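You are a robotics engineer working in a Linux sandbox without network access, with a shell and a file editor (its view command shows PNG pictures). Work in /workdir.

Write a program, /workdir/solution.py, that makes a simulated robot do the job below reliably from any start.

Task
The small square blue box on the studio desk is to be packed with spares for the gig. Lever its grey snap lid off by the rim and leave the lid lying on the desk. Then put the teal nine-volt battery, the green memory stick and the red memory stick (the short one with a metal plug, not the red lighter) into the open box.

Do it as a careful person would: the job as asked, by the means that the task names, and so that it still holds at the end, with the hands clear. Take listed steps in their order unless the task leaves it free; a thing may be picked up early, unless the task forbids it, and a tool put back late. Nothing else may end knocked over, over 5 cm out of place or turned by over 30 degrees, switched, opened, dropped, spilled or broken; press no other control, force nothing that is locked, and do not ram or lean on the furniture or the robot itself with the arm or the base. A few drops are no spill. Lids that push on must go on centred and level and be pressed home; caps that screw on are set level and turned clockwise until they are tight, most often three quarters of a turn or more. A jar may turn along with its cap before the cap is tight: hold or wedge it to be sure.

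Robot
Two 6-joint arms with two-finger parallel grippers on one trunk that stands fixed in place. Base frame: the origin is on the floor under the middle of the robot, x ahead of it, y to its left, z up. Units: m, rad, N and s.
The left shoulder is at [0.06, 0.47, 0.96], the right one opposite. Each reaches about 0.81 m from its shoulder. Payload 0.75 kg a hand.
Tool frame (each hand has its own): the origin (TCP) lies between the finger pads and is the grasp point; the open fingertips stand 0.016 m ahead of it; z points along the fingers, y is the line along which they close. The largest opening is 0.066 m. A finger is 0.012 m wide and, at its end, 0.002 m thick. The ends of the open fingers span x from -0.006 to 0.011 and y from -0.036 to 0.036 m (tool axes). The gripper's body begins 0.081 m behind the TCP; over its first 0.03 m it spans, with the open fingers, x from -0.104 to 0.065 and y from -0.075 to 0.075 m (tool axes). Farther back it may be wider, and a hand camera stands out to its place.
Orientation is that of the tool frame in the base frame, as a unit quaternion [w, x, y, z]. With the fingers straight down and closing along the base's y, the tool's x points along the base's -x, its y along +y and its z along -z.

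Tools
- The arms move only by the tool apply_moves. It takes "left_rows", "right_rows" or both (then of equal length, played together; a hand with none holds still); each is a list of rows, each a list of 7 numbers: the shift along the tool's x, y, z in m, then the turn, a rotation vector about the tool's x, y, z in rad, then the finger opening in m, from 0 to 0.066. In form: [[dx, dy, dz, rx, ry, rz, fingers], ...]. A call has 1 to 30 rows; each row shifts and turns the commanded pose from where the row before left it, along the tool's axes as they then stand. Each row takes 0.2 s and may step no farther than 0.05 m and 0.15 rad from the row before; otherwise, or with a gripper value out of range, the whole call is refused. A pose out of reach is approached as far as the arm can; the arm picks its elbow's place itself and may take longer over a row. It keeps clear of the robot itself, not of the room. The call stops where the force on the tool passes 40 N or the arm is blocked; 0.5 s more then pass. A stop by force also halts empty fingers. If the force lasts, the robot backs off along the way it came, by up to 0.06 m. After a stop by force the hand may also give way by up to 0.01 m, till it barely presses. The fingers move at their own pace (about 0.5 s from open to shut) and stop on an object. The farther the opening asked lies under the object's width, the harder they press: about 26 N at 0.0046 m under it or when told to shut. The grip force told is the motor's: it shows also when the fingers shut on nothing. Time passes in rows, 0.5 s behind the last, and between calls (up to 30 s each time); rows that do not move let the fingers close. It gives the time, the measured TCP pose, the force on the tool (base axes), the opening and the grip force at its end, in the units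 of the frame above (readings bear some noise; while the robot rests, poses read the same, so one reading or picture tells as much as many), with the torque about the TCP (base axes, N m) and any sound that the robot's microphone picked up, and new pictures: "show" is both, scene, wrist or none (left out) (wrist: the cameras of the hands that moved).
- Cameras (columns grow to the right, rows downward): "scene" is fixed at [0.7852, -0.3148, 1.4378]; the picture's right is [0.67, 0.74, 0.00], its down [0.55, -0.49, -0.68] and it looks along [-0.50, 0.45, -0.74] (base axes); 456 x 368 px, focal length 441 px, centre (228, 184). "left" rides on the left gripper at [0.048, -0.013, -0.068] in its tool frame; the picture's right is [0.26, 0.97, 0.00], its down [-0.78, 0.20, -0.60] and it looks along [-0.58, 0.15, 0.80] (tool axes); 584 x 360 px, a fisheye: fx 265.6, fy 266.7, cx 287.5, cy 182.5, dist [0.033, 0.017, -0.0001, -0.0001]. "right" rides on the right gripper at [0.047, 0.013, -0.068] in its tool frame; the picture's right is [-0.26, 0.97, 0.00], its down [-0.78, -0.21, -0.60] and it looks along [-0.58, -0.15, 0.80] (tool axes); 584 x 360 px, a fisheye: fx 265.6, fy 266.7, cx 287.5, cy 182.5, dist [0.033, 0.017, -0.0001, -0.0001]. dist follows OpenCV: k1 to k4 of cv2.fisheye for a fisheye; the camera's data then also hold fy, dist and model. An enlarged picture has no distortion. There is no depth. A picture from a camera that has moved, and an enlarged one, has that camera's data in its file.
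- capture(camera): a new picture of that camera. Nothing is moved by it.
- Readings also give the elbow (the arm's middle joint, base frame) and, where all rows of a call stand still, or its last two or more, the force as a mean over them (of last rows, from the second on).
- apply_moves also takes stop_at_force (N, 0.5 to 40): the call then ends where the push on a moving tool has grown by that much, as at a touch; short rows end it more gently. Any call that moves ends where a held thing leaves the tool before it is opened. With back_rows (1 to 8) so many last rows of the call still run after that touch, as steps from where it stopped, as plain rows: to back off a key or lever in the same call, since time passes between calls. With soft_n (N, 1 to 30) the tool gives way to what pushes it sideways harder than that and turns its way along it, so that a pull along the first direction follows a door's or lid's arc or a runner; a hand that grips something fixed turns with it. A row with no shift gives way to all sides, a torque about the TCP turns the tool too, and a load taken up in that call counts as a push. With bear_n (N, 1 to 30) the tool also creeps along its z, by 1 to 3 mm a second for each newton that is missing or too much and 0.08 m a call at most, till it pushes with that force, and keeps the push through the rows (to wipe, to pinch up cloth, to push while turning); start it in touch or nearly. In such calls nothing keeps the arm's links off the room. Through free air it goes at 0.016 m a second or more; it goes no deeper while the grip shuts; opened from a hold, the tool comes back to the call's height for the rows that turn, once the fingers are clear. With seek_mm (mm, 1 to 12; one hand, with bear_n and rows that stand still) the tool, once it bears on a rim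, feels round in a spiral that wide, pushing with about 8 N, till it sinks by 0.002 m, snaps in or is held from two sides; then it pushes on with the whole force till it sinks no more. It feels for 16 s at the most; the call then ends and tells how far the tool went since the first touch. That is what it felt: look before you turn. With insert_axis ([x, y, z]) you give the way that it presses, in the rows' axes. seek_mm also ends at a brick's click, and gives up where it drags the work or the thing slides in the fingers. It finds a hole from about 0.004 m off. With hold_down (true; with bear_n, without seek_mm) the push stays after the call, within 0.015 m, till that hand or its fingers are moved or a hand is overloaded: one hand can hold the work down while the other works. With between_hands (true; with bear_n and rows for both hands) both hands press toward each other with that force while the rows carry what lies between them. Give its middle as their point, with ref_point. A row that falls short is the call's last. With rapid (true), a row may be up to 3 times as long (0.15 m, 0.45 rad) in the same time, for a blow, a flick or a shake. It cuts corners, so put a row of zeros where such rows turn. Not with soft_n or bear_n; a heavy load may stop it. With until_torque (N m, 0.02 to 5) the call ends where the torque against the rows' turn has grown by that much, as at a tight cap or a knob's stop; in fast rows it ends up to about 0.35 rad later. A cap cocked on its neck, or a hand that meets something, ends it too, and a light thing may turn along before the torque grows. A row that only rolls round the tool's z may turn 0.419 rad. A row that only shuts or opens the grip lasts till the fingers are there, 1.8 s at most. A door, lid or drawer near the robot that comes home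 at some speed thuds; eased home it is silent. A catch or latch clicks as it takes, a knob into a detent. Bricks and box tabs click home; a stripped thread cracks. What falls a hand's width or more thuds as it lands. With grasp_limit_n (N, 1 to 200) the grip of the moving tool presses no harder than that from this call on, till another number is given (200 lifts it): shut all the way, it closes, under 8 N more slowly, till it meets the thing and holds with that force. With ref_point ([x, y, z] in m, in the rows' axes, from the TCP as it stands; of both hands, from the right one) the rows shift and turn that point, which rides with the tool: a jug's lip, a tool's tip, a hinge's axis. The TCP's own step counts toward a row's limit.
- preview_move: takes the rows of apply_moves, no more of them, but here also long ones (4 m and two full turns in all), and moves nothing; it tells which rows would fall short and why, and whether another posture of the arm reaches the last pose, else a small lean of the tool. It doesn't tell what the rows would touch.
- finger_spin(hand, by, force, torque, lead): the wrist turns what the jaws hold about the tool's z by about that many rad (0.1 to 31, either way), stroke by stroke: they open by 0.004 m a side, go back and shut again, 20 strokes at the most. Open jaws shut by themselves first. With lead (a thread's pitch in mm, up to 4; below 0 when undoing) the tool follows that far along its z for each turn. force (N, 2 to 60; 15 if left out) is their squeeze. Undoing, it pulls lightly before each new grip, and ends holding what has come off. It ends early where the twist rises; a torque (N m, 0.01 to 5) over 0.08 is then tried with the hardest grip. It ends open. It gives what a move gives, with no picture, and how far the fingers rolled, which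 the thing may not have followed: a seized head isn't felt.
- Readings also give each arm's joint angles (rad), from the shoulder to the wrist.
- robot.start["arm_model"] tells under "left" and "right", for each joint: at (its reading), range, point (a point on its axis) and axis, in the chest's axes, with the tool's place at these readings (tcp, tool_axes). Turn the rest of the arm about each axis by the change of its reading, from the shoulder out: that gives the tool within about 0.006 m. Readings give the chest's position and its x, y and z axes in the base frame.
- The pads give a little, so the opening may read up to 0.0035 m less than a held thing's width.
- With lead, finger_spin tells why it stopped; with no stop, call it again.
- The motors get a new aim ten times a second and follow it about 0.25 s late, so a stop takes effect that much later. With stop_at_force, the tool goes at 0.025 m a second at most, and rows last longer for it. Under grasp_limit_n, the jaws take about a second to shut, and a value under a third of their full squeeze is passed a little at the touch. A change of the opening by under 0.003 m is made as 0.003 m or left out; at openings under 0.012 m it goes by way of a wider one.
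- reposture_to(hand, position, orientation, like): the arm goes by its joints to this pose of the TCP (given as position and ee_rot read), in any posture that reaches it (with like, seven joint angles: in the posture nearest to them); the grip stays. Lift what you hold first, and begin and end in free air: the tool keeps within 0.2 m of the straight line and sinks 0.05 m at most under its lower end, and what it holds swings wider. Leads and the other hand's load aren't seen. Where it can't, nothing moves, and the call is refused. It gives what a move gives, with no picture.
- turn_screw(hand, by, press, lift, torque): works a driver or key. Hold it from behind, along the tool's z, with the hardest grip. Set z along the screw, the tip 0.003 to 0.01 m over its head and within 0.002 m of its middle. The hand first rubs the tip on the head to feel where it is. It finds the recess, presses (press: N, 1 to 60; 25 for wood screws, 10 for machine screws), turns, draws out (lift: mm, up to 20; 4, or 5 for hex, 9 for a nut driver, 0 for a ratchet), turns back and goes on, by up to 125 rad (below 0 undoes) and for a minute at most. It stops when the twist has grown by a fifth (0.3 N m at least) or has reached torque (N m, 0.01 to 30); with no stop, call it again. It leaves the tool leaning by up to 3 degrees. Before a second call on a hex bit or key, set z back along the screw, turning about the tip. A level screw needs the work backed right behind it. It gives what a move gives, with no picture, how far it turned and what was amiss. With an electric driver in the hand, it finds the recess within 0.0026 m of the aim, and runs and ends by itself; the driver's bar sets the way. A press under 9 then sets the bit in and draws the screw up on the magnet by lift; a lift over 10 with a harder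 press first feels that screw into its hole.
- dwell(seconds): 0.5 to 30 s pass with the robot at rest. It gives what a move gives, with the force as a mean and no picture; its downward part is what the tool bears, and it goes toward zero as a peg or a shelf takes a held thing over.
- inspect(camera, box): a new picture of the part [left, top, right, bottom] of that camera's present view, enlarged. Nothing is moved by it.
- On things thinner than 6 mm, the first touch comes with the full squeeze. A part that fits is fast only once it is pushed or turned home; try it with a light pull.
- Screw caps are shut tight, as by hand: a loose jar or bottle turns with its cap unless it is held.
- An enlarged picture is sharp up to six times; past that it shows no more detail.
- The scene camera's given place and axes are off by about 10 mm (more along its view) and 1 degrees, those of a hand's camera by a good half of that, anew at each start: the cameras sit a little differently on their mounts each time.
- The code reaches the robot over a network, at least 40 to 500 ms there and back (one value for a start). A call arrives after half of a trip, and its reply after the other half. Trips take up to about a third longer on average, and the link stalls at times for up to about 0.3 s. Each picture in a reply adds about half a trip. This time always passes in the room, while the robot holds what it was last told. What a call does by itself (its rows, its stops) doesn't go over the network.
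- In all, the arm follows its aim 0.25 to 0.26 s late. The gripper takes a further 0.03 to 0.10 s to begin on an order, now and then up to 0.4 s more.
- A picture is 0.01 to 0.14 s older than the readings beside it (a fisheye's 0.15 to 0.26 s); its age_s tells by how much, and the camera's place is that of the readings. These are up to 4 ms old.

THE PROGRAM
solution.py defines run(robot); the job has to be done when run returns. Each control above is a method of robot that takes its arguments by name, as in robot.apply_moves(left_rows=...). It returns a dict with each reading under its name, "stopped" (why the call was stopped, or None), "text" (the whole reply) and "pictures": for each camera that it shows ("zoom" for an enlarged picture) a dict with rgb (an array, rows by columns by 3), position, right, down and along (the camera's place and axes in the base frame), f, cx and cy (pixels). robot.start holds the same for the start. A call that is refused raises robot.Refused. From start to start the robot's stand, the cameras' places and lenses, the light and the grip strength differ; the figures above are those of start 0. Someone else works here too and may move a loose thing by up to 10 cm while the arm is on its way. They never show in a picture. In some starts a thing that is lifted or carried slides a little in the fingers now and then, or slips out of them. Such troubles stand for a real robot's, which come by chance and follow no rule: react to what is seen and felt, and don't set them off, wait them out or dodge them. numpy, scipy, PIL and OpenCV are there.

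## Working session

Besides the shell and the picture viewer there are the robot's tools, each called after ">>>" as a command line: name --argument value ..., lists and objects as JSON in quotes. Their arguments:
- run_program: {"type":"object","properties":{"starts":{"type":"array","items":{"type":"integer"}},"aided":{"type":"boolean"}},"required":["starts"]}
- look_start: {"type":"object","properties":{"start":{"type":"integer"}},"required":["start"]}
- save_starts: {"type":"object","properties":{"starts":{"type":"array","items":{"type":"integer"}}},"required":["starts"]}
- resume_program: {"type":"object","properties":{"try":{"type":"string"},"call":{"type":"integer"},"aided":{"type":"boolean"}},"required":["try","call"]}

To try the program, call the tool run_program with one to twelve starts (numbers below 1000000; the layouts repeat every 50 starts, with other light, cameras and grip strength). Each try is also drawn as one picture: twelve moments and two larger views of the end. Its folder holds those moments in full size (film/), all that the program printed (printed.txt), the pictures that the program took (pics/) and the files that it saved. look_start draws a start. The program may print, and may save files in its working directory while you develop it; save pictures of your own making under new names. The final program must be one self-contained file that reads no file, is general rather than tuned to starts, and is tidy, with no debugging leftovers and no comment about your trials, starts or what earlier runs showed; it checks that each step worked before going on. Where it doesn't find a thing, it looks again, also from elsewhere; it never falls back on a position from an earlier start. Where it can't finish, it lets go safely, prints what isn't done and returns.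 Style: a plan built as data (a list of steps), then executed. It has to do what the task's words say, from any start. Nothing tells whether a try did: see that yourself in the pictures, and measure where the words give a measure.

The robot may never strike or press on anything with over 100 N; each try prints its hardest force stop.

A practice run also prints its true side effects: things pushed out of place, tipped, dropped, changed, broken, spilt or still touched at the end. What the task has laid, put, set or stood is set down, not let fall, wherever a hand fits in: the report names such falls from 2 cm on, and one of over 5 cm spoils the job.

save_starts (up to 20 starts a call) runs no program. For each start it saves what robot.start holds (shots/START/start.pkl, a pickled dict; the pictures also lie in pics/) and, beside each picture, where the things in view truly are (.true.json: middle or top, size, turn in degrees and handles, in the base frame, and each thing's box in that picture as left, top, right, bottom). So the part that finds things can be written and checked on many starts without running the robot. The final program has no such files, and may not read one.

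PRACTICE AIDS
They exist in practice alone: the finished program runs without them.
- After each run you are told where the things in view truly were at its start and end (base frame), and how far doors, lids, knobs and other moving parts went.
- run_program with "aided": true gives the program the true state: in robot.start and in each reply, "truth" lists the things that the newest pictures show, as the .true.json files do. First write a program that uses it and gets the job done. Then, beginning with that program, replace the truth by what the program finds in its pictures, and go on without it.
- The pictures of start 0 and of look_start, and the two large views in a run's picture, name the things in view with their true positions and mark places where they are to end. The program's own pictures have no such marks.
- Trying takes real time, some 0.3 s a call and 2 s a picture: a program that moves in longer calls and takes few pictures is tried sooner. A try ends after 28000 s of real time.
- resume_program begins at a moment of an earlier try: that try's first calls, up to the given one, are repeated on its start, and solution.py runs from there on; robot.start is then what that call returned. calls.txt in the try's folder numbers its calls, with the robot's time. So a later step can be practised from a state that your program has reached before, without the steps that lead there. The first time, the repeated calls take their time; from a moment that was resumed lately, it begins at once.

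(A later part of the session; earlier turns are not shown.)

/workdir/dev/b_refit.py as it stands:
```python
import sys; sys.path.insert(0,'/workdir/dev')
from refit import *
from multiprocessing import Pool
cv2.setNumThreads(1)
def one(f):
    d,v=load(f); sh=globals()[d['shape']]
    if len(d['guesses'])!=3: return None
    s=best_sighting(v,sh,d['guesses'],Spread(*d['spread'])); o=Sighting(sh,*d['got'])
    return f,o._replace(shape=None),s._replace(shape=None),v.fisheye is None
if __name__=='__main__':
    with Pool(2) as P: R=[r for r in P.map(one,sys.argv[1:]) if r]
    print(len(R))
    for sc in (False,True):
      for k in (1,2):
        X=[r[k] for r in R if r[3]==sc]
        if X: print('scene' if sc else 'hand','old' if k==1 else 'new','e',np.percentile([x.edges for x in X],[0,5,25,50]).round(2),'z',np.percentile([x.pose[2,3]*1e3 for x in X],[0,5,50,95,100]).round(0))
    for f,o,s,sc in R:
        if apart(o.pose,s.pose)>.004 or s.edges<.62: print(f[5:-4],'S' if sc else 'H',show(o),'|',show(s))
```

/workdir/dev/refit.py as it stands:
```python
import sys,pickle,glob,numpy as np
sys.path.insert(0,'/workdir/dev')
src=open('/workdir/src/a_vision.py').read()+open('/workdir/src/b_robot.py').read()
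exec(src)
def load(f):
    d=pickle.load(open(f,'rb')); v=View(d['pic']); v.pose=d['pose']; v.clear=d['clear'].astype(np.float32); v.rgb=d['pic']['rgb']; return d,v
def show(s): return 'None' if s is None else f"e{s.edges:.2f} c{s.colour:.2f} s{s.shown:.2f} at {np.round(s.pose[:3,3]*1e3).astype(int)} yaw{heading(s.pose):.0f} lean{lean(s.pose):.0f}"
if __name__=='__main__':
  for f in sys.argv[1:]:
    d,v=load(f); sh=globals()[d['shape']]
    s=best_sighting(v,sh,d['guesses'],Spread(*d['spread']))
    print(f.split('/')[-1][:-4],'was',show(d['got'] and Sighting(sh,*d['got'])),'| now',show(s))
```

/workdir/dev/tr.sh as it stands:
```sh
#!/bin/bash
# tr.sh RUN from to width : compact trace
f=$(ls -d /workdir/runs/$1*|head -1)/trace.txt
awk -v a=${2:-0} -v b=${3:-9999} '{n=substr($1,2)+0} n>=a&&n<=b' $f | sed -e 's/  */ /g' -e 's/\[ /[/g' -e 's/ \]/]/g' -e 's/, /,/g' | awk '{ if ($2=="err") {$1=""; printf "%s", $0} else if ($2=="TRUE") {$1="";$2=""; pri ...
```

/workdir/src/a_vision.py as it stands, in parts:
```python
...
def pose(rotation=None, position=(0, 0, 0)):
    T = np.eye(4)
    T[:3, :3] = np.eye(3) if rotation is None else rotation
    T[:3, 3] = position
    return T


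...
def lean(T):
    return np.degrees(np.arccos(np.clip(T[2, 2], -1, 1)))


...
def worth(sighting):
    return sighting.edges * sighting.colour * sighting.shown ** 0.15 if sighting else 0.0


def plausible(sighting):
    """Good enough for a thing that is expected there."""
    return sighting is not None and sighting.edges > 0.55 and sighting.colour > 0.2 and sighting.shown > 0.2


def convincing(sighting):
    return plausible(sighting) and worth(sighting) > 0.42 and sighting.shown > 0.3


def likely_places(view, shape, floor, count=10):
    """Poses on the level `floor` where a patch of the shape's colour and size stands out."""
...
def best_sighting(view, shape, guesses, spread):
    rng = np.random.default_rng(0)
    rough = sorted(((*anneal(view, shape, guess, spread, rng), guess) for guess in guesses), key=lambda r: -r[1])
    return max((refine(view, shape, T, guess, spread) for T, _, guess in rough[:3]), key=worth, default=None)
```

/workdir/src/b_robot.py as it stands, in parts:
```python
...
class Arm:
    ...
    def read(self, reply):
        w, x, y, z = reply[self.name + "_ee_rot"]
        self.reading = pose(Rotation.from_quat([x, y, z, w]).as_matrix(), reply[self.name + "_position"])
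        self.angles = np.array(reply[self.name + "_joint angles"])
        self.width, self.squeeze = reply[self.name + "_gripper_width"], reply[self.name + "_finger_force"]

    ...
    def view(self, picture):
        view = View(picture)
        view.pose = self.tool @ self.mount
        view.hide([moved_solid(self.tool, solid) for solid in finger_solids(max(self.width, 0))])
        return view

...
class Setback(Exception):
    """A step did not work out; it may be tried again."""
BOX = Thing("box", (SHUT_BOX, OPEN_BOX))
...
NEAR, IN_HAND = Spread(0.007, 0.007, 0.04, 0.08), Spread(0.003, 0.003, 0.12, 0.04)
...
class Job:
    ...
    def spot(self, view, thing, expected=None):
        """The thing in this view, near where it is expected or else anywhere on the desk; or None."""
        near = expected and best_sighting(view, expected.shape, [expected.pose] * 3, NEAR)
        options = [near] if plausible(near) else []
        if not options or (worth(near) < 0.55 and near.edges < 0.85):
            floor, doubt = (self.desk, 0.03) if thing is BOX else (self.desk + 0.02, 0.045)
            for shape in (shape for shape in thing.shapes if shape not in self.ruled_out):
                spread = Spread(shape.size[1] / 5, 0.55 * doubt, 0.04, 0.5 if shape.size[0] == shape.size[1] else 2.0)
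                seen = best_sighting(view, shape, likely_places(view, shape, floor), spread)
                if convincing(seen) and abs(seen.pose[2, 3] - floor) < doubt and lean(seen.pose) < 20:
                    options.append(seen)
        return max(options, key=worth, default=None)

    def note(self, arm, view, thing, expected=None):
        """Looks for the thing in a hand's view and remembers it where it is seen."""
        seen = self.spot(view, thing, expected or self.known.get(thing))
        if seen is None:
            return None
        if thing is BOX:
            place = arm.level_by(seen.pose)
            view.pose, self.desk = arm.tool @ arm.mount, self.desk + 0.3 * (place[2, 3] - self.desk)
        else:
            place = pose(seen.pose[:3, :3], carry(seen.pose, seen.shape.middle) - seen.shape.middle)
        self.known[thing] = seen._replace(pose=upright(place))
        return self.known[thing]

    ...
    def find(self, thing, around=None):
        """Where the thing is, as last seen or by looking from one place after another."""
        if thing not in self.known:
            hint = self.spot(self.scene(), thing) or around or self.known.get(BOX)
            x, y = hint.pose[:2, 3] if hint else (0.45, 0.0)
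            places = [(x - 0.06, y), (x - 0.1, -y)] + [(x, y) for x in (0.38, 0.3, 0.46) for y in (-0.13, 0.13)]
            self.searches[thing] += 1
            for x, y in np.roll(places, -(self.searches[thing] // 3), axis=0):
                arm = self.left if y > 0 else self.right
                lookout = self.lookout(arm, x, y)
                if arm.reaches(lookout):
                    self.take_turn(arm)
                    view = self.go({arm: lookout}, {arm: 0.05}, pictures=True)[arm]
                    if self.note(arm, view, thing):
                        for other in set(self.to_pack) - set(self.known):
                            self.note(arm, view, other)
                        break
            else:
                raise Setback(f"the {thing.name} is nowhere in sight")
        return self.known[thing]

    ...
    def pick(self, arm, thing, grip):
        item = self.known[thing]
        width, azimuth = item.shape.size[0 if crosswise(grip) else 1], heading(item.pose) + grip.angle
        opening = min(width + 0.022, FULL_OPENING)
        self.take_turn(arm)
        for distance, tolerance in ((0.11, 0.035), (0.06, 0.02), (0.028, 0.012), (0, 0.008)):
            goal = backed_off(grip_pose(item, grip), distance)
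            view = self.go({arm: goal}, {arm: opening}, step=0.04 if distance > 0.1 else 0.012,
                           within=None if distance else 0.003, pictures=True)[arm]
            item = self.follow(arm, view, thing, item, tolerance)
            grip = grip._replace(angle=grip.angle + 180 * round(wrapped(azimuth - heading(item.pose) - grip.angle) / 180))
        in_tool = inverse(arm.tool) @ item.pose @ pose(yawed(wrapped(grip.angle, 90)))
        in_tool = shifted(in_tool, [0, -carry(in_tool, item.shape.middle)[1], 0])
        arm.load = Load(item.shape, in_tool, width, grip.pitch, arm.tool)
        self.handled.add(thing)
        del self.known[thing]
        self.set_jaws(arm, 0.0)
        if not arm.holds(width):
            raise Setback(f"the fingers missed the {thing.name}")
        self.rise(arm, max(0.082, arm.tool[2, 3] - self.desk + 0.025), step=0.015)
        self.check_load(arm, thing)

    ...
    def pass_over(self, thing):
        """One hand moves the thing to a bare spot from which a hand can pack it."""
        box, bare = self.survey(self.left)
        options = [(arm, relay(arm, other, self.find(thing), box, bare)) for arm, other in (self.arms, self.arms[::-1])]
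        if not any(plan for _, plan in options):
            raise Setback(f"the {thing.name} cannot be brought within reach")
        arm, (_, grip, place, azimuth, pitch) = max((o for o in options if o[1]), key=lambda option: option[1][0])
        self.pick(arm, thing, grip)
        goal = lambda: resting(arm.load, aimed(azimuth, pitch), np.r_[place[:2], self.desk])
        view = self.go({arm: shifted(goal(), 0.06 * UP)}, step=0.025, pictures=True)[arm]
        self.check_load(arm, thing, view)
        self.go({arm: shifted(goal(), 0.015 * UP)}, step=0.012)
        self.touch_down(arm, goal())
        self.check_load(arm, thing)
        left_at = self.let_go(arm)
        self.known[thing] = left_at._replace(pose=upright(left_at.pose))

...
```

```bash
cd /workdir && time python3 dev/b_refit.py runs/0{39,40,41,43,46}*/v*OPEN_BOX.pkl
```

```text
102
hand old e [0.4  0.68 0.8  0.89] z [701. 740. 749. 752. 760.]
hand new e [0.18 0.69 0.81 0.91] z [714. 741. 749. 752. 760.]
scene old e [0.72 0.75 0.83 0.84] z [730. 733. 735. 754. 756.]
scene new e [0.74 0.8  0.83 0.88] z [729. 731. 735. 753. 755.]
039_start5/v095_064_OPEN_BOX H e0.69 c0.84 s0.56 at [445  81 746] yaw-7 lean5 | e0.94 c0.82 s0.54 at [438  79 749] yaw-3 lean0
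041_start3/v082_048_OPEN_BOX H e0.80 c0.86 s1.00 at [442 116 747] yaw-2 lean4 | e0.98 c0.74 s0.96 at [441 119 750] yaw-1 lean1
046_start1/v095_053_OPEN_BOX H e0.40 c0.61 s1.00 at [519 158 750] yaw-1 lean5 | e0.33 c0.62 s1.00 at [522 158 752] yaw-1 lean2
046_start1/v096_056_OPEN_BOX S e0.82 c0.94 s1.00 at [495 119 736] yaw-5 lean1 | e0.82 c0.94 s1.00 at [493 118 733] yaw-6 lean1
046_start1/v140_085_OPEN_BOX H e0.81 c0.75 s0.44 at [498 142 736] yaw-1 lean3 | e0.93 c0.74 s0.28 at [497 143 749] yaw-0 lean2
046_start1/v141_088_OPEN_BOX H e0.60 c0.77 s0.42 at [499 152 727] yaw0 lean1 | e0.60 c0.83 s0.34 at [500 129 714] yaw-0 lean8
046_start1/v148_090_OPEN_BOX H e0.45 c0.91 s0.96 at [516 137 701] yaw1 lean5 | e0.18 c0.92 s0.93 at [507 138 720] yaw1 lean5
046_start1/v175_118_OPEN_BOX S e0.84 c0.94 s1.00 at [500 113 742] yaw-2 lean2 | e0.90 c0.94 s1.00 at [497 112 736] yaw-3 lean1
046_start1/v177_121_OPEN_BOX S e0.81 c0.95 s1.00 at [495 112 735] yaw-3 lean1 | e0.83 c0.94 s1.00 at [500 113 742] yaw-2 lean2
046_start1/v179_124_OPEN_BOX S e0.84 c0.95 s1.00 at [496 112 736] yaw-3 lean1 | e0.82 c0.95 s1.00 at [491 109 729] yaw-1 lean1
046_start1/v185_133_OPEN_BOX S e0.84 c0.95 s1.00 at [494 111 733] yaw-2 lean0 | e0.83 c0.94 s1.00 at [497 112 738] yaw-2 lean1
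real	0m16.028s
user	0m27.446s
sys	0m1.145s
```

```bash
cd /workdir && python3 - <<'EOF'
s=open('src/b_robot.py').read()
a=s.index('        near = expected and best_sighting'); b=s.index('    def note(self')
s=s[:a]+'''        floor, doubt = (self.desk, 0.018) if thing is BOX else (self.desk + 0.02, 0.045)
        doubt = doubt if view.fisheye is not None else max(doubt, 0.035)
        stands = lambda seen: abs(seen.pose[2, 3] - floor) < doubt and lean(seen.pose) < 20
        near = expected and best_sighting(view, expected.shape, [expected.pose] * 3, NEAR)
        options = [near] if plausible(near) and stands(near) else []
        if not options or (worth(near) < 0.55 and near.edges < 0.85):
            for shape in (shape for shape in thing.shapes if shape not in self.ruled_out):
                spread = Spread(shape.size[1] / 5, 0.55 * doubt, 0.04, 0.5 if shape.size[0] == shape.size[1] else 2.0)
                seen = best_sighting(view, shape, likely_places(view, shape, floor), spread)
                if convincing(seen) and stands(seen):
                    options.append(seen)
        return max(options, key=worth, default=None)

'''+s[b:]
s=s.replace('''                        for other in set(self.to_pack) - set(self.known):
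                            self.note(arm, view, other)
''','''                        for other in set(self.to_pack) - set(self.known):
                            seen = self.note(arm, view, other)
                            if seen and seen.shown < 0.85:
                                del self.known[other]
''')
s=s.replace('''            raise Setback(f"the {thing.name} cannot be brought within reach")''','''            del self.known[thing]
            raise Setback(f"the {thing.name} cannot be brought within reach")''')
open('src/b_robot.py','w').write(s)
EOF
./build.sh
```

```text
1274 solution.py
```

>>> run_program --starts '[7]' --aided true

```text
start 7: the program ran to its end; ended at 254 s after 155 calls; force stops 0; side effects: none; picture: runs/050_start7/film.png
truly, at the start (base frame, m): ear plug box middle [0.49, 0.13, 0.771], turned -90.0 degrees; nine volt battery middle [0.53, -0.09, 0.792], turned -90.0 degrees; memory stick middle [0.476, -0.03, 0.787], turned -90.0 degrees; memory stick middle [0.566, -0.02, 0.787], turned -90.0 degrees; laptop lid middle [0.526, -0.141, 0.78], turned to -0.0 degrees (shut 0.0, open 103.0); laptop middle [0.533, -0.141, 0.761], turned -86.0 degrees; ear plug box lid middle [0.49, 0.13, 0.803], turned -90.0 degrees; white adapter lead middle [0.565, 0.077, 0.759]; usb plug middle [0.566, 0.07, 0.754], turned 80.0 degrees; video adapter middle [0.62, 0.165, 0.755], turned 76.0 degrees; usb plug middle [0.674, 0.031, 0.754], turned 38.0 degrees; loose usb cable middle [0.659, 0.182, 0.755]; first f key middle [0.514, -0.474, 0.856], turned to -0.0 degrees (shut 0.0, open 4.0)
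truly, at the end (base frame, m): ear plug box middle [0.495, 0.131, 0.771], turned -94.0 degrees; nine volt battery middle [0.493, 0.134, 0.762], turned -95.0 degrees; memory stick middle [0.496, 0.131, 0.783], turned -134.0 degrees; memory stick middle [0.497, 0.129, 0.775], turned -134.0 degrees; ear plug box lid middle [0.497, 0.266, 0.761], turned -99.0 degrees; snare fader middle [0.464, -0.483, 0.815], slid to -0.0 (shut 0.0, open 0.08); first g key middle [0.51, -0.498, 0.855], turned to -0.0 degrees (shut 0.0, open 4.0); first a key middle [0.51, -0.52, 0.855], turned to -0.0 degrees (shut 0.0, open 4.0); laptop lid middle [0.526, -0.141, 0.78], turned to -0.0 degrees (shut 0.0, open 103.0); first b key middle [0.515, -0.544, 0.856], turned to -0.0 degrees (shut 0.0, open 4.0); first a sharp key middle [0.534, -0.531, 0.865], turned to -0.0 degrees (shut 0.0, open 6.0); laptop middle [0.533, -0.141, 0.761], turned -86.0 degrees; red keyboard octave down button middle [0.625, -0.421, 0.88], slid to -0.0 (shut 0.0, open 0.002); second c key middle [0.515, -0.564, 0.856], turned to -0.0 degrees (shut 0.0, open 4.0); red keyboard arp button middle [0.625, -0.451, 0.88], slid to -0.0 (shut 0.0, open 0.002); second d key middle [0.511, -0.588, 0.855], turned to -0.0 degrees (shut 0.0, open 4.0)
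truly, parts that move: laptop lid turns from 0 (shut) to 103 (open) degrees: -0 at the start, -0 to -0 on the way, -0 at the end; first f key turns from 0 (shut) to 4 (open) degrees: -0 at the start, -0 to -0 on the way, -0 at the end; first f sharp key turns from 0 (shut) to 6 (open) degrees: -0 at the start, -0 to -0 on the way, -0 at the end; first g sharp key turns from 0 (shut) to 6 (open) degrees: -0 at the start, -0 to -0 on the way, -0 at the end; red keyboard octave down button slides from 0 (shut) to 2 (open) mm: -0 at the start, -0 to -0 on the way, -0 at the end; red keyboard arp button slides from 0 (shut) to 2 (open) mm: -0 at the start, -0 to -0 on the way, -0 at the end; red keyboard hold button slides from 0 (shut) to 2 (open) mm: -0 at the start, -0 to -0 on the way, -0 at the end; kick fader slides from 0 (shut) to 80 (open) mm: -0 at the start, -0 to -0 on the way, -0 at the end
Done.
```

```bash
cd /workdir && cat > dev/sum.py <<'EOF'
import sys,glob,re
for pat in sys.argv[1:]:
  for d in sorted(glob.glob(f'/workdir/runs/{pat}*')):
    try: L=open(d+'/trace.txt').read().splitlines()
    except FileNotFoundError: continue
    print('==',d.split('/')[-1],L[-1][:22])
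    true={}; sec=''; prev=''; n=0
    for l in L:
        m=re.match(r'\[(\d+)\]\s+(.*)',l); c,t=m.group(1),m.group(2)
        if t.startswith('TRUE'):
            for x in t[5:].split(' | '): true[x.split()[0]]=x.replace(', ',',')
        elif t.startswith('=='):
            if sec=='spring_snap': print('  after',c,true.get('box'),true.get('lid'),'| steps',n)
            if sec=='lever_up': print('  lifted',c,true.get('box'),true.get('lid'))
            sec=t.split()[1]; n=0
        elif t.startswith('HEARD'):
            if 'pop' in t: print('  pop',c,'before:',re.sub(r' w\S+ f\d+','',prev),true.get('box','')[-8:])
            elif not(sec=='lever_up' and 'left the tool' in t): print('  ',c,sec,t[:90])
        elif re.match(r'[lr] \d',t): prev=t; n+=1
    try:
        for l in open(d+'/printed.txt'): print('  >',l.strip()[:130])
    except FileNotFoundError: pass
EOF
python3 dev/sum.py 050; dev/tr.sh 050_start7 12 30 120 | grep -v -e wide -e near | sed -n '/spring_snap/,/lay_lid/p'
```

```text
== 050_start7 [155] cpu 24.459383186
  pop 22 before: l 487,168,811 lag -1,12,-19 r 492,90,822 lag 11,-9,2  y-88 t7
  after 22 box [492,125,771] y-88 t0 lid [489,143,807] y-92 t7 | steps 10
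  lifted 27 box [495,131,771] y-94 t0 lid [494,140,836] y-108 t40
  > Done.
[12] == spring_snap 
[13] l 491,168,808 lag 1,2,-6 w45.1 f0 r 489,87,813 lag 3,-3,2 w18.2 f1
[14] l 490,168,808 lag 1,3,-13 w45.1 f0 r 489,86,813 lag 3,-4,-2 w18.2 f1
[15] l 488,167,808 lag -0,4,-16 w45.1 f0 r 488,86,813 lag 3,-5,-6 w18.2 f1
  T  box [490,132,771] y-91 t0 | lid [490,132,803] y-91 t0
[16] l 488,167,811 lag -1,5,-15 w45.1 f0 r 488,86,814 lag 3,-7,-9 w18.5 f1
[17] l 487,167,810 lag -1,6,-16 w45.1 f1 r 488,86,814 lag 3,-8,-12 w18.2 f1
  T  box [491,131,772] y-90 t2 | lid [491,133,805] y-90 t2
[18] l 487,167,810 lag -1,8,-17 w45.4 f1 r 489,87,817 lag 5,-8,-12 w18.2 f1
  T  box [492,131,774] y-89 t6 | lid [491,134,806] y-89 t6
[19] l 487,168,810 lag -2,9,-18 w45.6 f2 r 490,89,820 lag 7,-8,-5 w18.2 f1
  T  lid [492,134,807] y-89 t6
[20] l 487,168,811 lag -2,10,-19 w45.6 f2 r 490,89,821 lag 8,-9,-2 w18.2 f1
  T  box [492,131,775] y-88 t7 | lid [492,135,807] y-88 t7
[21] l 487,168,811 lag -1,12,-19 w45.8 f3 r 492,90,822 lag 11,-9,2 w18.2 f1
[22] HEARD pop None
  T  box [492,125,771] y-88 t0 | lid [489,143,807] y-92 t7
[22] l 485,160,813 lag -4,5,-18 w45.1 f0 r 482,97,819 lag 2,-4,3 w18.0 f0
[22] == lever_up
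  T  box [492,124,771] y-88 t0 | lid [489,144,806] y-97 t13
[23] r 483,99,844 lag -1,-5,-25 w18.0 f0 err 1,3,5
  T  box [492,123,771] y-89 t0 | lid [489,143,807] y-97 t14
[24] r 463,69,922 lag 1,2,-15 w18.0 f0 err 2,2,6
  T  box [493,120,771] y-89 t0 | lid [490,137,807] y-99 t23
[25] l 486,159,815 lag -3,4,-16 w34.1 f0
  T  box [496,127,771] y-93 t0 | lid [494,136,817] y-107 t35
[26] l 489,155,828 lag -0,-0,-3 w17.3 f33
  T  box [495,131,771] y-94 t0 | lid [494,140,836] y-108 t40
[27] l 488,156,848 lag -1,2,-15 w16.1 f33 err -1,2,-5
[27] == lay_lid 
```

>>> run_program --starts '[12,13,14,15,16,17]' --aided true

```text
start 12: the program ran to its end; ended at 321 s after 188 calls; force stops 0; side effects: none; picture: runs/051_start12/film.png
truly, at the start (base frame, m): ear plug box middle [0.49, 0.08, 0.771], turned -90.0 degrees; nine volt battery middle [0.53, -0.14, 0.792], turned -90.0 degrees; memory stick middle [0.476, -0.08, 0.787], turned -90.0 degrees; memory stick middle [0.566, -0.07, 0.787], turned -90.0 degrees; laptop lid middle [0.526, -0.191, 0.78], turned to -0.0 degrees (shut 0.0, open 103.0); ear plug box lid middle [0.49, 0.08, 0.803], turned -90.0 degrees; laptop middle [0.533, -0.191, 0.761], turned -86.0 degrees; white adapter lead middle [0.565, 0.027, 0.759]; usb plug middle [0.566, 0.02, 0.754], turned 80.0 degrees; kick fader middle [0.464, -0.498, 0.815], slid to -0.0 (shut 0.0, open 0.08)
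truly, at the end (base frame, m): ear plug box middle [0.488, 0.079, 0.771], turned -94.0 degrees; nine volt battery middle [0.489, 0.079, 0.762], turned -102.0 degrees; memory stick middle [0.488, 0.076, 0.783], turned -133.0 degrees; memory stick middle [0.49, 0.078, 0.775], turned -142.0 degrees; ear plug box lid middle [0.486, 0.208, 0.761], turned -101.0 degrees; laptop lid middle [0.526, -0.191, 0.78], turned to -0.0 degrees (shut 0.0, open 103.0); first f key middle [0.514, -0.524, 0.856], turned to -0.0 degrees (shut 0.0, open 4.0); laptop middle [0.533, -0.191, 0.761], turned -86.0 degrees; first g key middle [0.51, -0.548, 0.855], turned to -0.0 degrees (shut 0.0, open 4.0); first f sharp key middle [0.534, -0.536, 0.865], turned to -0.0 degrees (shut 0.0, open 6.0); first a key middle [0.51, -0.57, 0.855], turned to -0.0 degrees (shut 0.0, open 4.0); first g sharp key middle [0.534, -0.559, 0.865], turned to -0.0 degrees (shut 0.0, open 6.0); red keyboard octave down button middle [0.625, -0.471, 0.88], slid to -0.0 (shut 0.0, open 0.002); first a sharp key middle [0.534, -0.581, 0.865], turned to -0.0 degrees (shut 0.0, open 6.0); first b key middle [0.515, -0.594, 0.856], turned to -0.0 degrees (shut 0.0, open 4.0); red keyboard arp button middle [0.625, -0.501, 0.88], slid to -0.0 (shut 0.0, open 0.002)
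truly, parts that move: laptop lid turns from 0 (shut) to 103 (open) degrees: -0 at the start, -0 to -0 on the way, -0 at the end; kick fader slides from 0 (shut) to 80 (open) mm: -0 at the start, -0 to -0 on the way, -0 at the end; snare fader slides from 0 (shut) to 80 (open) mm: -0 at the start, -0 to -0 on the way, -0 at the end; first f key turns from 0 (shut) to 4 (open) degrees: -0 at the start, -0 to -0 on the way, -0 at the end; first g key turns from 0 (shut) to 4 (open) degrees: -0 at the start, -0 to -0 on the way, -0 at the end; hats fader slides from 0 (shut) to 80 (open) mm: -0 at the start, -0 to -0 on the way, -0 at the end; first a key turns from 0 (shut) to 4 (open) degrees: -0 at the start, -0 to -0 on the way, -0 at the end; bass fader slides from 0 (shut) to 80 (open) mm: -0 at the start, -0 to -0 on the way, -0 at the end
put the green memory stick into the box: the box is out of reach
put the red memory stick into the box: the box is out of reach
Done.

start 13: the program ran to its end; ended at 243 s after 151 calls; force stops 0; side effects: none; picture: runs/051_start13/film.png
truly, at the start (base frame, m): ear plug box middle [0.49, 0.13, 0.771], turned -90.0 degrees; nine volt battery middle [0.53, -0.09, 0.792], turned -90.0 degrees; memory stick middle [0.476, -0.03, 0.787], turned -90.0 degrees; memory stick middle [0.566, -0.02, 0.787], turned -90.0 degrees; ear plug box lid middle [0.49, 0.13, 0.803], turned -90.0 degrees; laptop lid middle [0.526, -0.141, 0.78], turned to -0.0 degrees (shut 0.0, open 103.0); laptop middle [0.533, -0.141, 0.761], turned -86.0 degrees; white adapter lead middle [0.565, 0.077, 0.759]; usb plug middle [0.566, 0.07, 0.754], turned 80.0 degrees; video adapter middle [0.62, 0.165, 0.755], turned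 76.0 degrees; loose usb cable middle [0.66, 0.181, 0.755]; kick fader middle [0.464, -0.448, 0.815], slid to -0.0 (shut 0.0, open 0.08); usb plug middle [0.677, 0.315, 0.754], turned -62.0 degrees; usb plug middle [0.674, 0.031, 0.754], turned 38.0 degrees
truly, at the end (base frame, m): ear plug box middle [0.492, 0.128, 0.771], turned -90.0 degrees; nine volt battery middle [0.493, 0.129, 0.762], turned -90.0 degrees; memory stick middle [0.492, 0.128, 0.783], turned -132.0 degrees; memory stick middle [0.493, 0.129, 0.775], turned -130.0 degrees; ear plug box lid middle [0.486, 0.267, 0.761], turned -95.0 degrees; laptop lid middle [0.526, -0.141, 0.78], turned to -0.0 degrees (shut 0.0, open 103.0); first a sharp key middle [0.534, -0.531, 0.865], turned to -0.0 degrees (shut 0.0, open 6.0); first b key middle [0.515, -0.544, 0.856], turned to -0.0 degrees (shut 0.0, open 4.0); red keyboard octave down button middle [0.625, -0.421, 0.88], slid to -0.0 (shut 0.0, open 0.002); second c key middle [0.515, -0.564, 0.856], turned to -0.0 degrees (shut 0.0, open 4.0); laptop middle [0.533, -0.141, 0.761], turned -86.0 degrees; red keyboard arp button middle [0.625, -0.451, 0.88], slid to -0.0 (shut 0.0, open 0.002); second c sharp key middle [0.535, -0.576, 0.865], turned to -0.0 degrees (shut 0.0, open 6.0); second d sharp key middle [0.535, -0.599, 0.865], turned to -0.0 degrees (shut 0.0, open 6.0); white adapter lead middle [0.565, 0.077, 0.759]; video adapter middle [0.62, 0.165, 0.755], turned 76.0 degrees
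truly, parts that move: laptop lid turns from 0 (shut) to 103 (open) degrees: -0 at the start, -0 to -0 on the way, -0 at the end; kick fader slides from 0 (shut) to 80 (open) mm: -0 at the start, -0 to -0 on the way, -0 at the end; snare fader slides from 0 (shut) to 80 (open) mm: -0 at the start, -0 to -0 on the way, -0 at the end; hats fader slides from 0 (shut) to 80 (open) mm: -0 at the start, -0 to -0 on the way, -0 at the end; bass fader slides from 0 (shut) to 80 (open) mm: -0 at the start, -0 to -0 on the way, -0 at the end; red keyboard octave down button slides from 0 (shut) to 2 (open) mm: -0 at the start, -0 to -0 on the way, -0 at the end; keys fader slides from 0 (shut) to 80 (open) mm: -0 at the start, -0 to -0 on the way, -0 at the end; red keyboard arp button slides from 0 (shut) to 2 (open) mm: -0 at the start, -0 to -0 on the way, -0 at the end
Done.

start 14: the program ran to its end; ended at 208 s after 98 calls; force stops 0; side effects: none; picture: runs/051_start14/film.png
truly, at the start (base frame, m): ear plug box middle [0.39, 0.08, 0.771], turned -90.0 degrees; nine volt battery middle [0.43, -0.14, 0.792], turned -90.0 degrees; memory stick middle [0.376, -0.08, 0.787], turned -90.0 degrees; memory stick middle [0.466, -0.07, 0.787], turned -90.0 degrees; laptop lid middle [0.426, -0.191, 0.78], turned to -0.0 degrees (shut 0.0, open 103.0); laptop middle [0.433, -0.191, 0.761], turned -86.0 degrees; ear plug box lid middle [0.39, 0.08, 0.803], turned -90.0 degrees; white adapter lead middle [0.465, 0.027, 0.759]; usb plug middle [0.466, 0.02, 0.754], turned 80.0 degrees; jack plug middle [0.522, 0.006, 0.754], turned 13.0 degrees; usb plug middle [0.574, -0.019, 0.754], turned 38.0 degrees; kick fader middle [0.364, -0.498,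 0.815], slid to -0.0 (shut 0.0, open 0.08); usb hub lead middle [0.628, -0.226, 0.754]; red keyboard octave down button middle [0.525, -0.471, 0.88], slid to -0.0 (shut 0.0, open 0.002); video adapter middle [0.52, 0.115, 0.755], turned 76.0 degrees; first f key middle [0.414, -0.524, 0.856], turned to -0.0 degrees (shut 0.0, open 4.0)
truly, at the end (base frame, m): ear plug box middle [0.388, 0.074, 0.771], turned -89.0 degrees; nine volt battery middle [0.384, 0.073, 0.762], turned -1.0 degrees; memory stick middle [0.389, 0.077, 0.783], turned -40.0 degrees; memory stick middle [0.387, 0.076, 0.775], turned -49.0 degrees; laptop lid middle [0.426, -0.191, 0.78], turned to -0.0 degrees (shut 0.0, open 103.0); ear plug box lid middle [0.391, 0.201, 0.761], turned -92.0 degrees; kick fader middle [0.364, -0.498, 0.815], slid to -0.0 (shut 0.0, open 0.08); laptop middle [0.433, -0.191, 0.761], turned -86.0 degrees; first f key middle [0.414, -0.524, 0.856], turned to -0.0 degrees (shut 0.0, open 4.0); snare fader middle [0.364, -0.533, 0.815], slid to -0.0 (shut 0.0, open 0.08); first f sharp key middle [0.434, -0.536, 0.865], turned to -0.0 degrees (shut 0.0, open 6.0); red keyboard octave down button middle [0.525, -0.471, 0.88], slid to -0.0 (shut 0.0, open 0.002); first g key middle [0.41, -0.548, 0.855], turned to -0.0 degrees (shut 0.0, open 4.0); first g sharp key middle [0.434, -0.559, 0.865], turned to -0.0 degrees (shut 0.0, open 6.0); first a key middle [0.41, -0.57, 0.855], turned to -0.0 degrees (shut 0.0, open 4.0); hats fader middle [0.364, -0.567, 0.815], slid to -0.0 (shut 0.0, open 0.08)
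truly, parts that move: laptop lid turns from 0 (shut) to 103 (open) degrees: -0 at the start, -0 to -0 on the way, -0 at the end; kick fader slides from 0 (shut) to 80 (open) mm: -0 at the start, -0 to -0 on the way, -0 at the end; red keyboard octave down button slides from 0 (shut) to 2 (open) mm: -0 at the start, -0 to -0 on the way, -0 at the end; first f key turns from 0 (shut) to 4 (open) degrees: -0 at the start, -0 to -0 on the way, -0 at the end; first f sharp key turns from 0 (shut) to 6 (open) degrees: -0 at the start, -0 to -0 on the way, -0 at the end; snare fader slides from 0 (shut) to 80 (open) mm: -0 at the start, -0 to -0 on the way, -0 at the end; first g key turns from 0 (shut) to 4 (open) degrees: -0 at the start, -0 to -0 on the way, -0 at the end; first a key turns from 0 (shut) to 4 (open) degrees: -0 at the start, -0 to -0 on the way, -0 at the end
Done.

start 15: the program ran to its end; ended at 335 s after 170 calls; force stops 0; side effects: none; picture: runs/051_start15/film.png
truly, at the start (base frame, m): ear plug box middle [0.44, 0.13, 0.771], turned -90.0 degrees; nine volt battery middle [0.48, -0.09, 0.792], turned -90.0 degrees; memory stick middle [0.426, -0.03, 0.787], turned -90.0 degrees; memory stick middle [0.516, -0.02, 0.787], turned -90.0 degrees; laptop lid middle [0.476, -0.141, 0.78], turned to -0.0 degrees (shut 0.0, open 103.0); ear plug box lid middle [0.44, 0.13, 0.803], turned -90.0 degrees; laptop middle [0.483, -0.141, 0.761], turned -86.0 degrees; white adapter lead middle [0.515, 0.077, 0.759]; usb plug middle [0.516, 0.07, 0.754], turned 80.0 degrees; jack plug middle [0.572, 0.056, 0.754], turned 13.0 degrees; usb plug middle [0.624, 0.031, 0.754], turned 38.0 degrees; video adapter middle [0.57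, 0.165, 0.755], turned 76.0 degrees; kick fader middle [0.414, -0.448, 0.815], slid to -0.0 (shut 0.0, open 0.08); loose usb cable middle [0.609, 0.182, 0.755]; usb hub lead middle [0.678, -0.176, 0.754]; first f key middle [0.464, -0.474, 0.856], turned to -0.0 degrees (shut 0.0, open 4.0)
truly, at the end (base frame, m): ear plug box middle [0.441, 0.125, 0.771], turned -88.0 degrees; nine volt battery middle [0.443, 0.126, 0.762], turned -87.0 degrees; memory stick middle [0.441, 0.126, 0.783], turned -128.0 degrees; memory stick middle [0.441, 0.125, 0.775], turned -133.0 degrees; kick fader middle [0.414, -0.448, 0.815], slid to -0.0 (shut 0.0, open 0.08); snare fader middle [0.414, -0.483, 0.815], slid to -0.0 (shut 0.0, open 0.08); ear plug box lid middle [0.451, 0.249, 0.761], turned -93.0 degrees; hats fader middle [0.414, -0.517, 0.815], slid to -0.0 (shut 0.0, open 0.08); laptop lid middle [0.476, -0.141, 0.78], turned to -0.0 degrees (shut 0.0, open 103.0); red keyboard octave down button middle [0.575, -0.421, 0.88], slid to -0.0 (shut 0.0, open 0.002); first b key middle [0.465, -0.544, 0.856], turned to -0.0 degrees (shut 0.0, open 4.0); bass fader middle [0.414, -0.552, 0.815], slid to -0.0 (shut 0.0, open 0.08); laptop middle [0.483, -0.141, 0.761], turned -86.0 degrees; second c key middle [0.465, -0.564, 0.856], turned to -0.0 degrees (shut 0.0, open 4.0); keys fader middle [0.414, -0.586, 0.815], slid to -0.0 (shut 0.0, open 0.08); second d key middle [0.461, -0.588, 0.855], turned to -0.0 degrees (shut 0.0, open 4.0)
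truly, parts that move: laptop lid turns from 0 (shut) to 103 (open) degrees: -0 at the start, -0 to -0 on the way, -0 at the end; kick fader slides from 0 (shut) to 80 (open) mm: -0 at the start, -0 to -0 on the way, -0 at the end; first f key turns from 0 (shut) to 4 (open) degrees: -0 at the start, -0 to -0 on the way, -0 at the end; snare fader slides from 0 (shut) to 80 (open) mm: -0 at the start, -0 to -0 on the way, -0 at the end; first g key turns from 0 (shut) to 4 (open) degrees: -0 at the start, -0 to -0 on the way, -0 at the end; first f sharp key turns from 0 (shut) to 6 (open) degrees: -0 at the start, -0 to -0 on the way, -0 at the end; hats fader slides from 0 (shut) to 80 (open) mm: -0 at the start, -0 to -0 on the way, -0 at the end; first a key turns from 0 (shut) to 4 (open) degrees: -0 at the start, -0 to -0 on the way, -0 at the end
put the battery into the box: stopped in row 5 (right hand): the held thing left the tool; the commanded pose is now the measured one
Done.

start 16: the program ran to its end; ended at 166 s after 98 calls; force stops 0; side effects: none; picture: runs/051_start16/film.png
truly, at the start (base frame, m): ear plug box middle [0.44, 0.03, 0.771], turned -90.0 degrees; nine volt battery middle [0.48, -0.19, 0.792], turned -90.0 degrees; memory stick middle [0.426, -0.13, 0.787], turned -90.0 degrees; memory stick middle [0.516, -0.12, 0.787], turned -90.0 degrees; ear plug box lid middle [0.44, 0.03, 0.803], turned -90.0 degrees; laptop lid middle [0.476, -0.241, 0.78], turned to -0.0 degrees (shut 0.0, open 103.0); laptop middle [0.483, -0.241, 0.761], turned -86.0 degrees; white adapter lead middle [0.515, -0.023, 0.759]; usb plug middle [0.516, -0.03, 0.754], turned 80.0 degrees; video adapter middle [0.57, 0.065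, 0.755], turned 76.0 degrees; loose usb cable middle [0.61, 0.081, 0.755]; jack plug middle [0.572, -0.044, 0.754], turned 13.0 degrees; usb plug middle [0.627, 0.215, 0.754], turned -62.0 degrees; usb plug middle [0.624, -0.069, 0.754], turned 38.0 degrees; kick fader middle [0.414, -0.548, 0.815], slid to -0.0 (shut 0.0, open 0.08); usb hub lead middle [0.678, -0.276, 0.754]
truly, at the end (base frame, m): ear plug box middle [0.438, 0.035, 0.771], turned -88.0 degrees; nine volt battery middle [0.441, 0.032, 0.762], turned -7.0 degrees; memory stick middle [0.436, 0.035, 0.783], turned -50.0 degrees; memory stick middle [0.438, 0.036, 0.775], turned -36.0 degrees; laptop lid middle [0.476, -0.241, 0.78], turned to -0.0 degrees (shut 0.0, open 103.0); laptop middle [0.483, -0.241, 0.761], turned -86.0 degrees; ear plug box lid middle [0.432, 0.164, 0.761], turned -91.0 degrees; kick fader middle [0.414, -0.548, 0.815], slid to -0.0 (shut 0.0, open 0.08); first f key middle [0.464, -0.574, 0.856], turned to -0.0 degrees (shut 0.0, open 4.0); snare fader middle [0.414, -0.583, 0.815], slid to -0.0 (shut 0.0, open 0.08); first f sharp key middle [0.484, -0.586, 0.865], turned to -0.0 degrees (shut 0.0, open 6.0); first g key middle [0.46, -0.598, 0.855], turned to -0.0 degrees (shut 0.0, open 4.0); hats fader middle [0.414, -0.617, 0.815], slid to -0.0 (shut 0.0, open 0.08); first a key middle [0.46, -0.62, 0.855], turned to -0.0 degrees (shut 0.0, open 4.0); first a sharp key middle [0.484, -0.631, 0.865], turned to -0.0 degrees (shut 0.0, open 6.0); first b key middle [0.465, -0.644, 0.856], turned to -0.0 degrees (shut 0.0, open 4.0)
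truly, parts that move: laptop lid turns from 0 (shut) to 103 (open) degrees: -0 at the start, -0 to -0 on the way, -0 at the end; kick fader slides from 0 (shut) to 80 (open) mm: -0 at the start, -0 to -0 on the way, -0 at the end; first f key turns from 0 (shut) to 4 (open) degrees: -0 at the start, -0 to -0 on the way, -0 at the end; snare fader slides from 0 (shut) to 80 (open) mm: -0 at the start, -0 to -0 on the way, -0 at the end; first f sharp key turns from 0 (shut) to 6 (open) degrees: -0 at the start, -0 to -0 on the way, -0 at the end; first g key turns from 0 (shut) to 4 (open) degrees: -0 at the start, -0 to -0 on the way, -0 at the end; hats fader slides from 0 (shut) to 80 (open) mm: -0 at the start, -0 to -0 on the way, -0 at the end; first a key turns from 0 (shut) to 4 (open) degrees: -0 at the start, -0 to -0 on the way, -0 at the end
Done.

start 17: the program ran to its end; ended at 269 s after 150 calls; force stops 0; side effects: none; picture: runs/051_start17/film.png
truly, at the start (base frame, m): ear plug box middle [0.44, 0.08, 0.771], turned -90.0 degrees; nine volt battery middle [0.48, -0.14, 0.792], turned -90.0 degrees; memory stick middle [0.426, -0.08, 0.787], turned -90.0 degrees; memory stick middle [0.516, -0.07, 0.787], turned -90.0 degrees; laptop lid middle [0.476, -0.191, 0.78], turned to -0.0 degrees (shut 0.0, open 103.0); ear plug box lid middle [0.44, 0.08, 0.803], turned -90.0 degrees; laptop middle [0.483, -0.191, 0.761], turned -86.0 degrees; white adapter lead middle [0.515, 0.027, 0.759]; usb plug middle [0.516, 0.02, 0.754], turned 80.0 degrees; jack plug middle [0.572, 0.006, 0.754], turned 13.0 degrees; usb plug middle [0.624, -0.019, 0.754], turned 38.0 degrees; video adapter middle [0.57, 0.115, 0.755],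 turned 76.0 degrees
truly, at the end (base frame, m): ear plug box middle [0.438, 0.093, 0.771], turned -91.0 degrees; nine volt battery middle [0.436, 0.094, 0.762], turned -90.0 degrees; memory stick middle [0.44, 0.095, 0.783], turned -142.0 degrees; memory stick middle [0.44, 0.094, 0.775], turned -142.0 degrees; ear plug box lid middle [0.449, 0.215, 0.761], turned -92.0 degrees; kick fader middle [0.414, -0.498, 0.815], slid to -0.0 (shut 0.0, open 0.08); laptop lid middle [0.476, -0.191, 0.78], turned to -0.0 degrees (shut 0.0, open 103.0); first f key middle [0.464, -0.524, 0.856], turned to -0.0 degrees (shut 0.0, open 4.0); laptop middle [0.483, -0.191, 0.761], turned -86.0 degrees; snare fader middle [0.414, -0.533, 0.815], slid to -0.0 (shut 0.0, open 0.08); first g key middle [0.46, -0.548, 0.855], turned to -0.0 degrees (shut 0.0, open 4.0); hats fader middle [0.414, -0.567, 0.815], slid to -0.0 (shut 0.0, open 0.08); first a key middle [0.46, -0.57, 0.855], turned to -0.0 degrees (shut 0.0, open 4.0); first b key middle [0.465, -0.594, 0.856], turned to -0.0 degrees (shut 0.0, open 4.0); bass fader middle [0.414, -0.602, 0.815], slid to -0.0 (shut 0.0, open 0.08); keys fader middle [0.414, -0.636, 0.815], slid to -0.0 (shut 0.0, open 0.08)
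truly, parts that move: laptop lid turns from 0 (shut) to 103 (open) degrees: -0 at the start, -0 to -0 on the way, -0 at the end; kick fader slides from 0 (shut) to 80 (open) mm: -0 at the start, -0 to -0 on the way, -0 at the end; first f key turns from 0 (shut) to 4 (open) degrees: -0 at the start, -0 to -0 on the way, -0 at the end; snare fader slides from 0 (shut) to 80 (open) mm: -0 at the start, -0 to -0 on the way, -0 at the end; first g key turns from 0 (shut) to 4 (open) degrees: -0 at the start, -0 to -0 on the way, -0 at the end; hats fader slides from 0 (shut) to 80 (open) mm: -0 at the start, -0 to -0 on the way, -0 at the end; first a key turns from 0 (shut) to 4 (open) degrees: -0 at the start, -0 to -0 on the way, -0 at the end; first a sharp key turns from 0 (shut) to 6 (open) degrees: -0 at the start, -0 to -0 on the way, -0 at the end
Done.
```

```bash
cd /workdir; python3 dev/sum.py 051; dev/tr.sh 051_start12 85 125 150 | grep -v -e wide -e "BOX near" | head -70; dev/tr.sh 051_start15 36 56 150 | grep -v -e wide -e "BOX near"
```

```text
== 051_start12 [188] cpu 34.138407503
  pop 22 before: l 490,118,813 lag -2,9,-20 r 485,43,820 lag 4,-8,-9  y-90 t3
  after 22 box [490,74,771] y-90 t0 lid [486,89,805] y-98 t13 | steps 10
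  lifted 27 box [491,77,771] y-95 t0 lid [491,84,833] y-110 t41
  > put the green memory stick into the box: the box is out of reach
  > put the red memory stick into the box: the box is out of reach
  > Done.
== 051_start13 [151] cpu 27.400972814
  pop 24 before: l 507,173,824 lag 1,12,-15 r 488,89,826 lag 6,-12,-10  y-89 t6
  after 24 box [490,120,771] y-88 t0 lid [490,141,807] y-94 t6 | steps 12
  lifted 29 box [492,128,771] y-90 t0 lid [493,138,833] y-97 t40
  > Done.
== 051_start14 [98] cpu 24.968593304
  pop 22 before: l 393,115,818 lag -1,9,-14 r 402,35,826 lag -1,-8,-20  y-90 t3
  after 22 box [389,76,771] y-89 t0 lid [389,89,806] y-90 t5 | steps 10
  lifted 27 box [390,75,771] y-89 t0 lid [390,80,836] y-92 t32
  > Done.
== 051_start15 [170] cpu 35.452241887
  pop 21 before: l 444,164,820 lag 0,7,-10 r 436,87,819 lag 2,-13,-24  y-91 t1
  after 23 box [438,124,771] y-89 t0 lid [439,140,809] y-92 t4 | steps 11
  lifted 28 box [441,125,771] y-88 t0 lid [441,130,835] y-93 t32
   50 pick HEARD None stopped in row 5 (right hand): the held thing left the tool; the commanded pose
  > put the battery into the box: stopped in row 5 (right hand): the held thing left the tool; the commanded pose is now the measured 
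  > Done.
== 051_start16 [98] cpu 20.335478276
  pop 23 before: l 450,68,820 lag -0,9,-17 r 455,-16,830 lag -2,-12,-26  y-90 t3
  after 23 box [437,22,771] y-88 t0 lid [438,37,808] y-90 t7 | steps 11
  lifted 28 box [439,36,771] y-87 t0 lid [442,36,838] y-90 t41
  > Done.
== 051_start17 [150] cpu 32.116183569
  pop 22 before: l 439,112,814 lag -1,8,-17 r 439,39,821 lag -1,-8,-22  y-90 t3
  after 23 box [439,74,771] y-89 t0 lid [439,90,807] y-90 t6 | steps 11
  lifted 28 box [440,88,771] y-88 t0 lid [441,90,836] y-89 t40
  > Done.

  T  stick [404,13,805] y-93 t8 | lid [486,208,761] y-101 t0
[85] r 404,24,823 lag 1,-3,-11 w16.9 f34 err 2,-1,-12
 v085_050 GREEN_STICK hand e0.71 c0.92 s1.00 at 403,24,802 yaw-1 lean6 d -2,-0,2
  T  stick [403,15,767] y-94 t8
[86] r 402,26,784 lag -1,3,6 w16.9 f33 err -2,1,-2
  T  stick [406,13,756] y-94 t8
[87] r 405,24,773 lag 1,4,9 w16.9 f34 err 1,-0,1
  T  stick [407,14,756] y-94 t7
[88] r 406,26,773 lag 4,2,15 w16.9 f33 err 2,1,7
[88] == let_go right
  T  stick [407,17,754] y-93 t0
[89] r 405,26,769 lag 4,3,12 w25.3 f1
  T  stick [405,14,754] y-92 t0
[90] r 406,31,841 lag -2,-4,-23 w24.9 f0 err 1,5,2
[90] == pick left green memory stick Grip(angle=0,pitch=82)
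[91] r 409,35,885 lag -0,-3,-24 w24.9 f0 err 3,4,5
[92] r 301,-297,989 lag 2,4,-2 w24.9 f0 err 1,3,-1
[93] l 389,25,879 lag 0,-1,3 w39.8 f0 err -0,-2,2
 v093_051 GREEN_STICK near e0.89 c0.96 s1.00 at 411,2,745 yaw-1 lean0 d 7,-24,-4
[94] l 403,2,824 lag -2,3,2 w39.8 f0 err -0,0,1
 v094_052 GREEN_STICK near e0.90 c0.96 s1.00 at 407,5,747 yaw-1 lean1 d -4,3,1
[95] l 402,4,791 lag -2,-4,5 w39.8 f0 err -2,-1,-2
 v095_053 GREEN_STICK near e0.86 c0.96 s1.00 at 405,6,748 yaw-1 lean2 d -2,1,1
[96] l 405,7,767 lag 0,-3,7 w39.6 f0 err 0,0,0
 v097_054 GREEN_STICK near e0.88 c0.95 s1.00 at 404,7,750 yaw-1 lean0 d -1,0,2
[98] l 406,7,767 lag 1,-3,7 w16.9 f33
  T  stick [407,13,819] y-92 t0
[99] l 407,6,832 lag -3,4,-23 w16.9 f33 err 2,-1,1
[99] == lower_into_box left green memory stick
  T  stick [485,83,829] y-134 t2
[100] l 485,75,843 lag -3,2,-13 w16.9 f33 err -0,1,-15
 v100_055 GREEN_STICK hand e0.84 c0.95 s0.99 at 484,76,825 yaw-43 lean1 d -0,0,-0
[100] == recover
  T  stick [484,82,831] y-135 t3
[101] l 485,75,844 lag -0,-1,1 w16.9 f34
  T  stick [407,14,795] y-92 t2
[102] l 407,7,808 lag 1,3,3 w16.9 f33 err 2,1,1
  T  stick [406,15,754] y-92 t1
[103] l 405,8,768 lag 4,-0,8 w16.9 f33 err 0,1,1
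  T  stick [406,15,754] y-92 t0
[104] l 405,9,767 lag 3,1,7 w26.4 f0
  T  stick [405,16,754] y-92 t0
[105] l 405,6,880 lag -1,5,-24 w26.8 f0 err 0,-4,-0
[105] == look_into_box left green memory stick
[106] l 477,85,836 lag -2,1,-8 w61.8 f0 err -3,4,-15
 v106_058 GREEN_STICK inbox e0.62 c0.01 s0.88 at 482,76,771 yaw170 lean1 d -8,6,-0
[108] l 478,86,869 lag -4,4,-23 w61.8 f0 err 1,0,-2
[109] l 430,71,959 lag 1,2,-20 w49.9 f0 err 2,1,3
[110] l 304,303,992 lag 4,-0,-2 w49.9 f0 err 4,3,1
[111] r 393,-70,959 lag 2,-2,5 w49.9 f0 err 3,0,3
[111] == pick left green memory stick Grip(angle=0,pitch=80)
[112] r 301,-298,988 lag 1,3,-4 w49.9 f0 err 1,2,-2
[113] l 400,31,870 lag 0,4,5 w39.8 f0 err -0,1,3
 v113_062 GREEN_STICK near e0.94 c0.96 s1.00 at 408,5,748 yaw-1 lean0 d -11,-24,9
[114] l 397,8,827 lag -0,5,4 w39.8 f0 err -1,3,1
 v114_063 GREEN_STICK near e0.85 c0.96 s1.00 at 407,7,747 yaw-0 lean2 d -1,2,-1
[115] l 404,7,792 lag -0,-0,3 w39.8 f0 err 1,-0,-1
 v115_064 GREEN_STICK near e0.79 c0.96 s1.00 at 404,8,749 yaw-1 lean3 d -3,1,2
[116] l 404,6,771 lag 0,-4,9 w39.8 f0
[117] l 404,8,768 lag 1,-5,9 w39.8 f0 err 0,-1,-0
 v118_065 GREEN_STICK near e0.81 c0.95 s1.00 at 404,9,750 yaw-0 lean1 d -1,1,1
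[119] l 404,8,768 lag 1,-4,9 w16.9 f33
  T  stick [408,13,820] y-91 t1
[120] l 407,5,834 lag -4,3,-22 w16.9 f33 err 3,-3,2
[120] == lower_into_box left green memory stick
  T  stick [486,81,833] y-144 t3
[121] l 486,74,847 lag -4,1,-10 w16.9 f33 err -2,1,-12
 v121_066 GREEN_STICK hand e0.87 c0.95 s0.99 at 486,75,830 yaw-52 lean3 d -0,-0,1
  T  stick [496,75,811] y-135 t4

[36] l 459,341,871 lag -2,0,-10 w45.5 f0 err 4,3,1
[37] l 360,165,958 lag 0,5,3 w60.5 f0 err 3,2,1
 v039_023 LID near e1.00 c1.00 s0.98 at 451,255,748 yaw-4 lean0 d 3,18,-4
[39] == pass_over battery
[39] == survey left
[40] l 362,161,954 lag -0,5,2 w60.5 f0 err 1,1,-1
[41] == pick right battery Grip(angle=180,pitch=66)
[42] l 300,304,989 lag 1,1,-0 w60.5 f0 err -0,4,1
[43] r 436,-103,897 lag -2,-8,1 w48.0 f0 err -2,-6,0
 v043_027 BATTERY near e1.00 c0.99 s1.00 at 485,-87,781 yaw-179 lean1 d -2,10,8
[44] r 455,-94,853 lag -4,-5,-1 w48.0 f0 err -2,-6,-6
 v044_028 BATTERY near e0.99 c0.99 s1.00 at 484,-88,782 yaw-179 lean1 d -2,-1,1
[45] r 468,-88,830 lag -3,-1,1 w48.0 f0 err -0,0,-1
 v045_029 BATTERY near e1.00 c0.97 s1.00 at 484,-88,782 yaw-178 lean1 d 1,-1,-0
[46] r 480,-89,805 lag -2,-2,3 w48.0 f0 err 1,-1,0
 v047_030 BATTERY near e0.99 c0.96 s1.00 at 483,-88,783 yaw-179 lean1 d -1,0,1
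  T  battery [481,-90,792] y-90 t0
[48] r 482,-88,806 lag -1,-1,3 w25.0 f24
  T  battery [481,-89,815] y-90 t0
[49] r 482,-87,829 lag -4,-4,-23 w25.0 f25 err 1,1,-2
[50] HEARD None stopped in row 5 (right hand): the held thing left the tool; the commanded pose is now the measured one
  T  battery [444,-64,792] y-112 t0 | stick [426,-29,787] y-88 t0
[50] STOP stopped in row 5 (right hand): the held thing left the tool; the commanded pose is now the measured one
[50] r 427,-9,843 lag 0,0,0 w0.0 f19
[50] == recover
[51] r 427,-9,843 lag 0,0,0 w0.0 f19
[52] r 427,-8,882 lag -2,-3,-19 w0.0 f19 err 1,1,3
[52] == look_into_box left battery
[53] r 299,-300,990 lag 2,2,-1 w0.0 f19 err -1,-1,2
[54] l 431,136,843 lag -1,1,-2 w60.5 f0 err -1,-1,-5
 v054_032 BATTERY inbox e0.40 c0.30 s1.00 at 481,129,755 yaw91 lean7 d 37,5,2
 v054_033 BATTERY_ON_EDGE inbox e0.50 c0.37 s1.00 at 482,123,758 yaw85 lean20 d 39,-1,5
[56] l 433,134,880 lag -2,3,-17 w60.5 f0 err 2,-2,1
```

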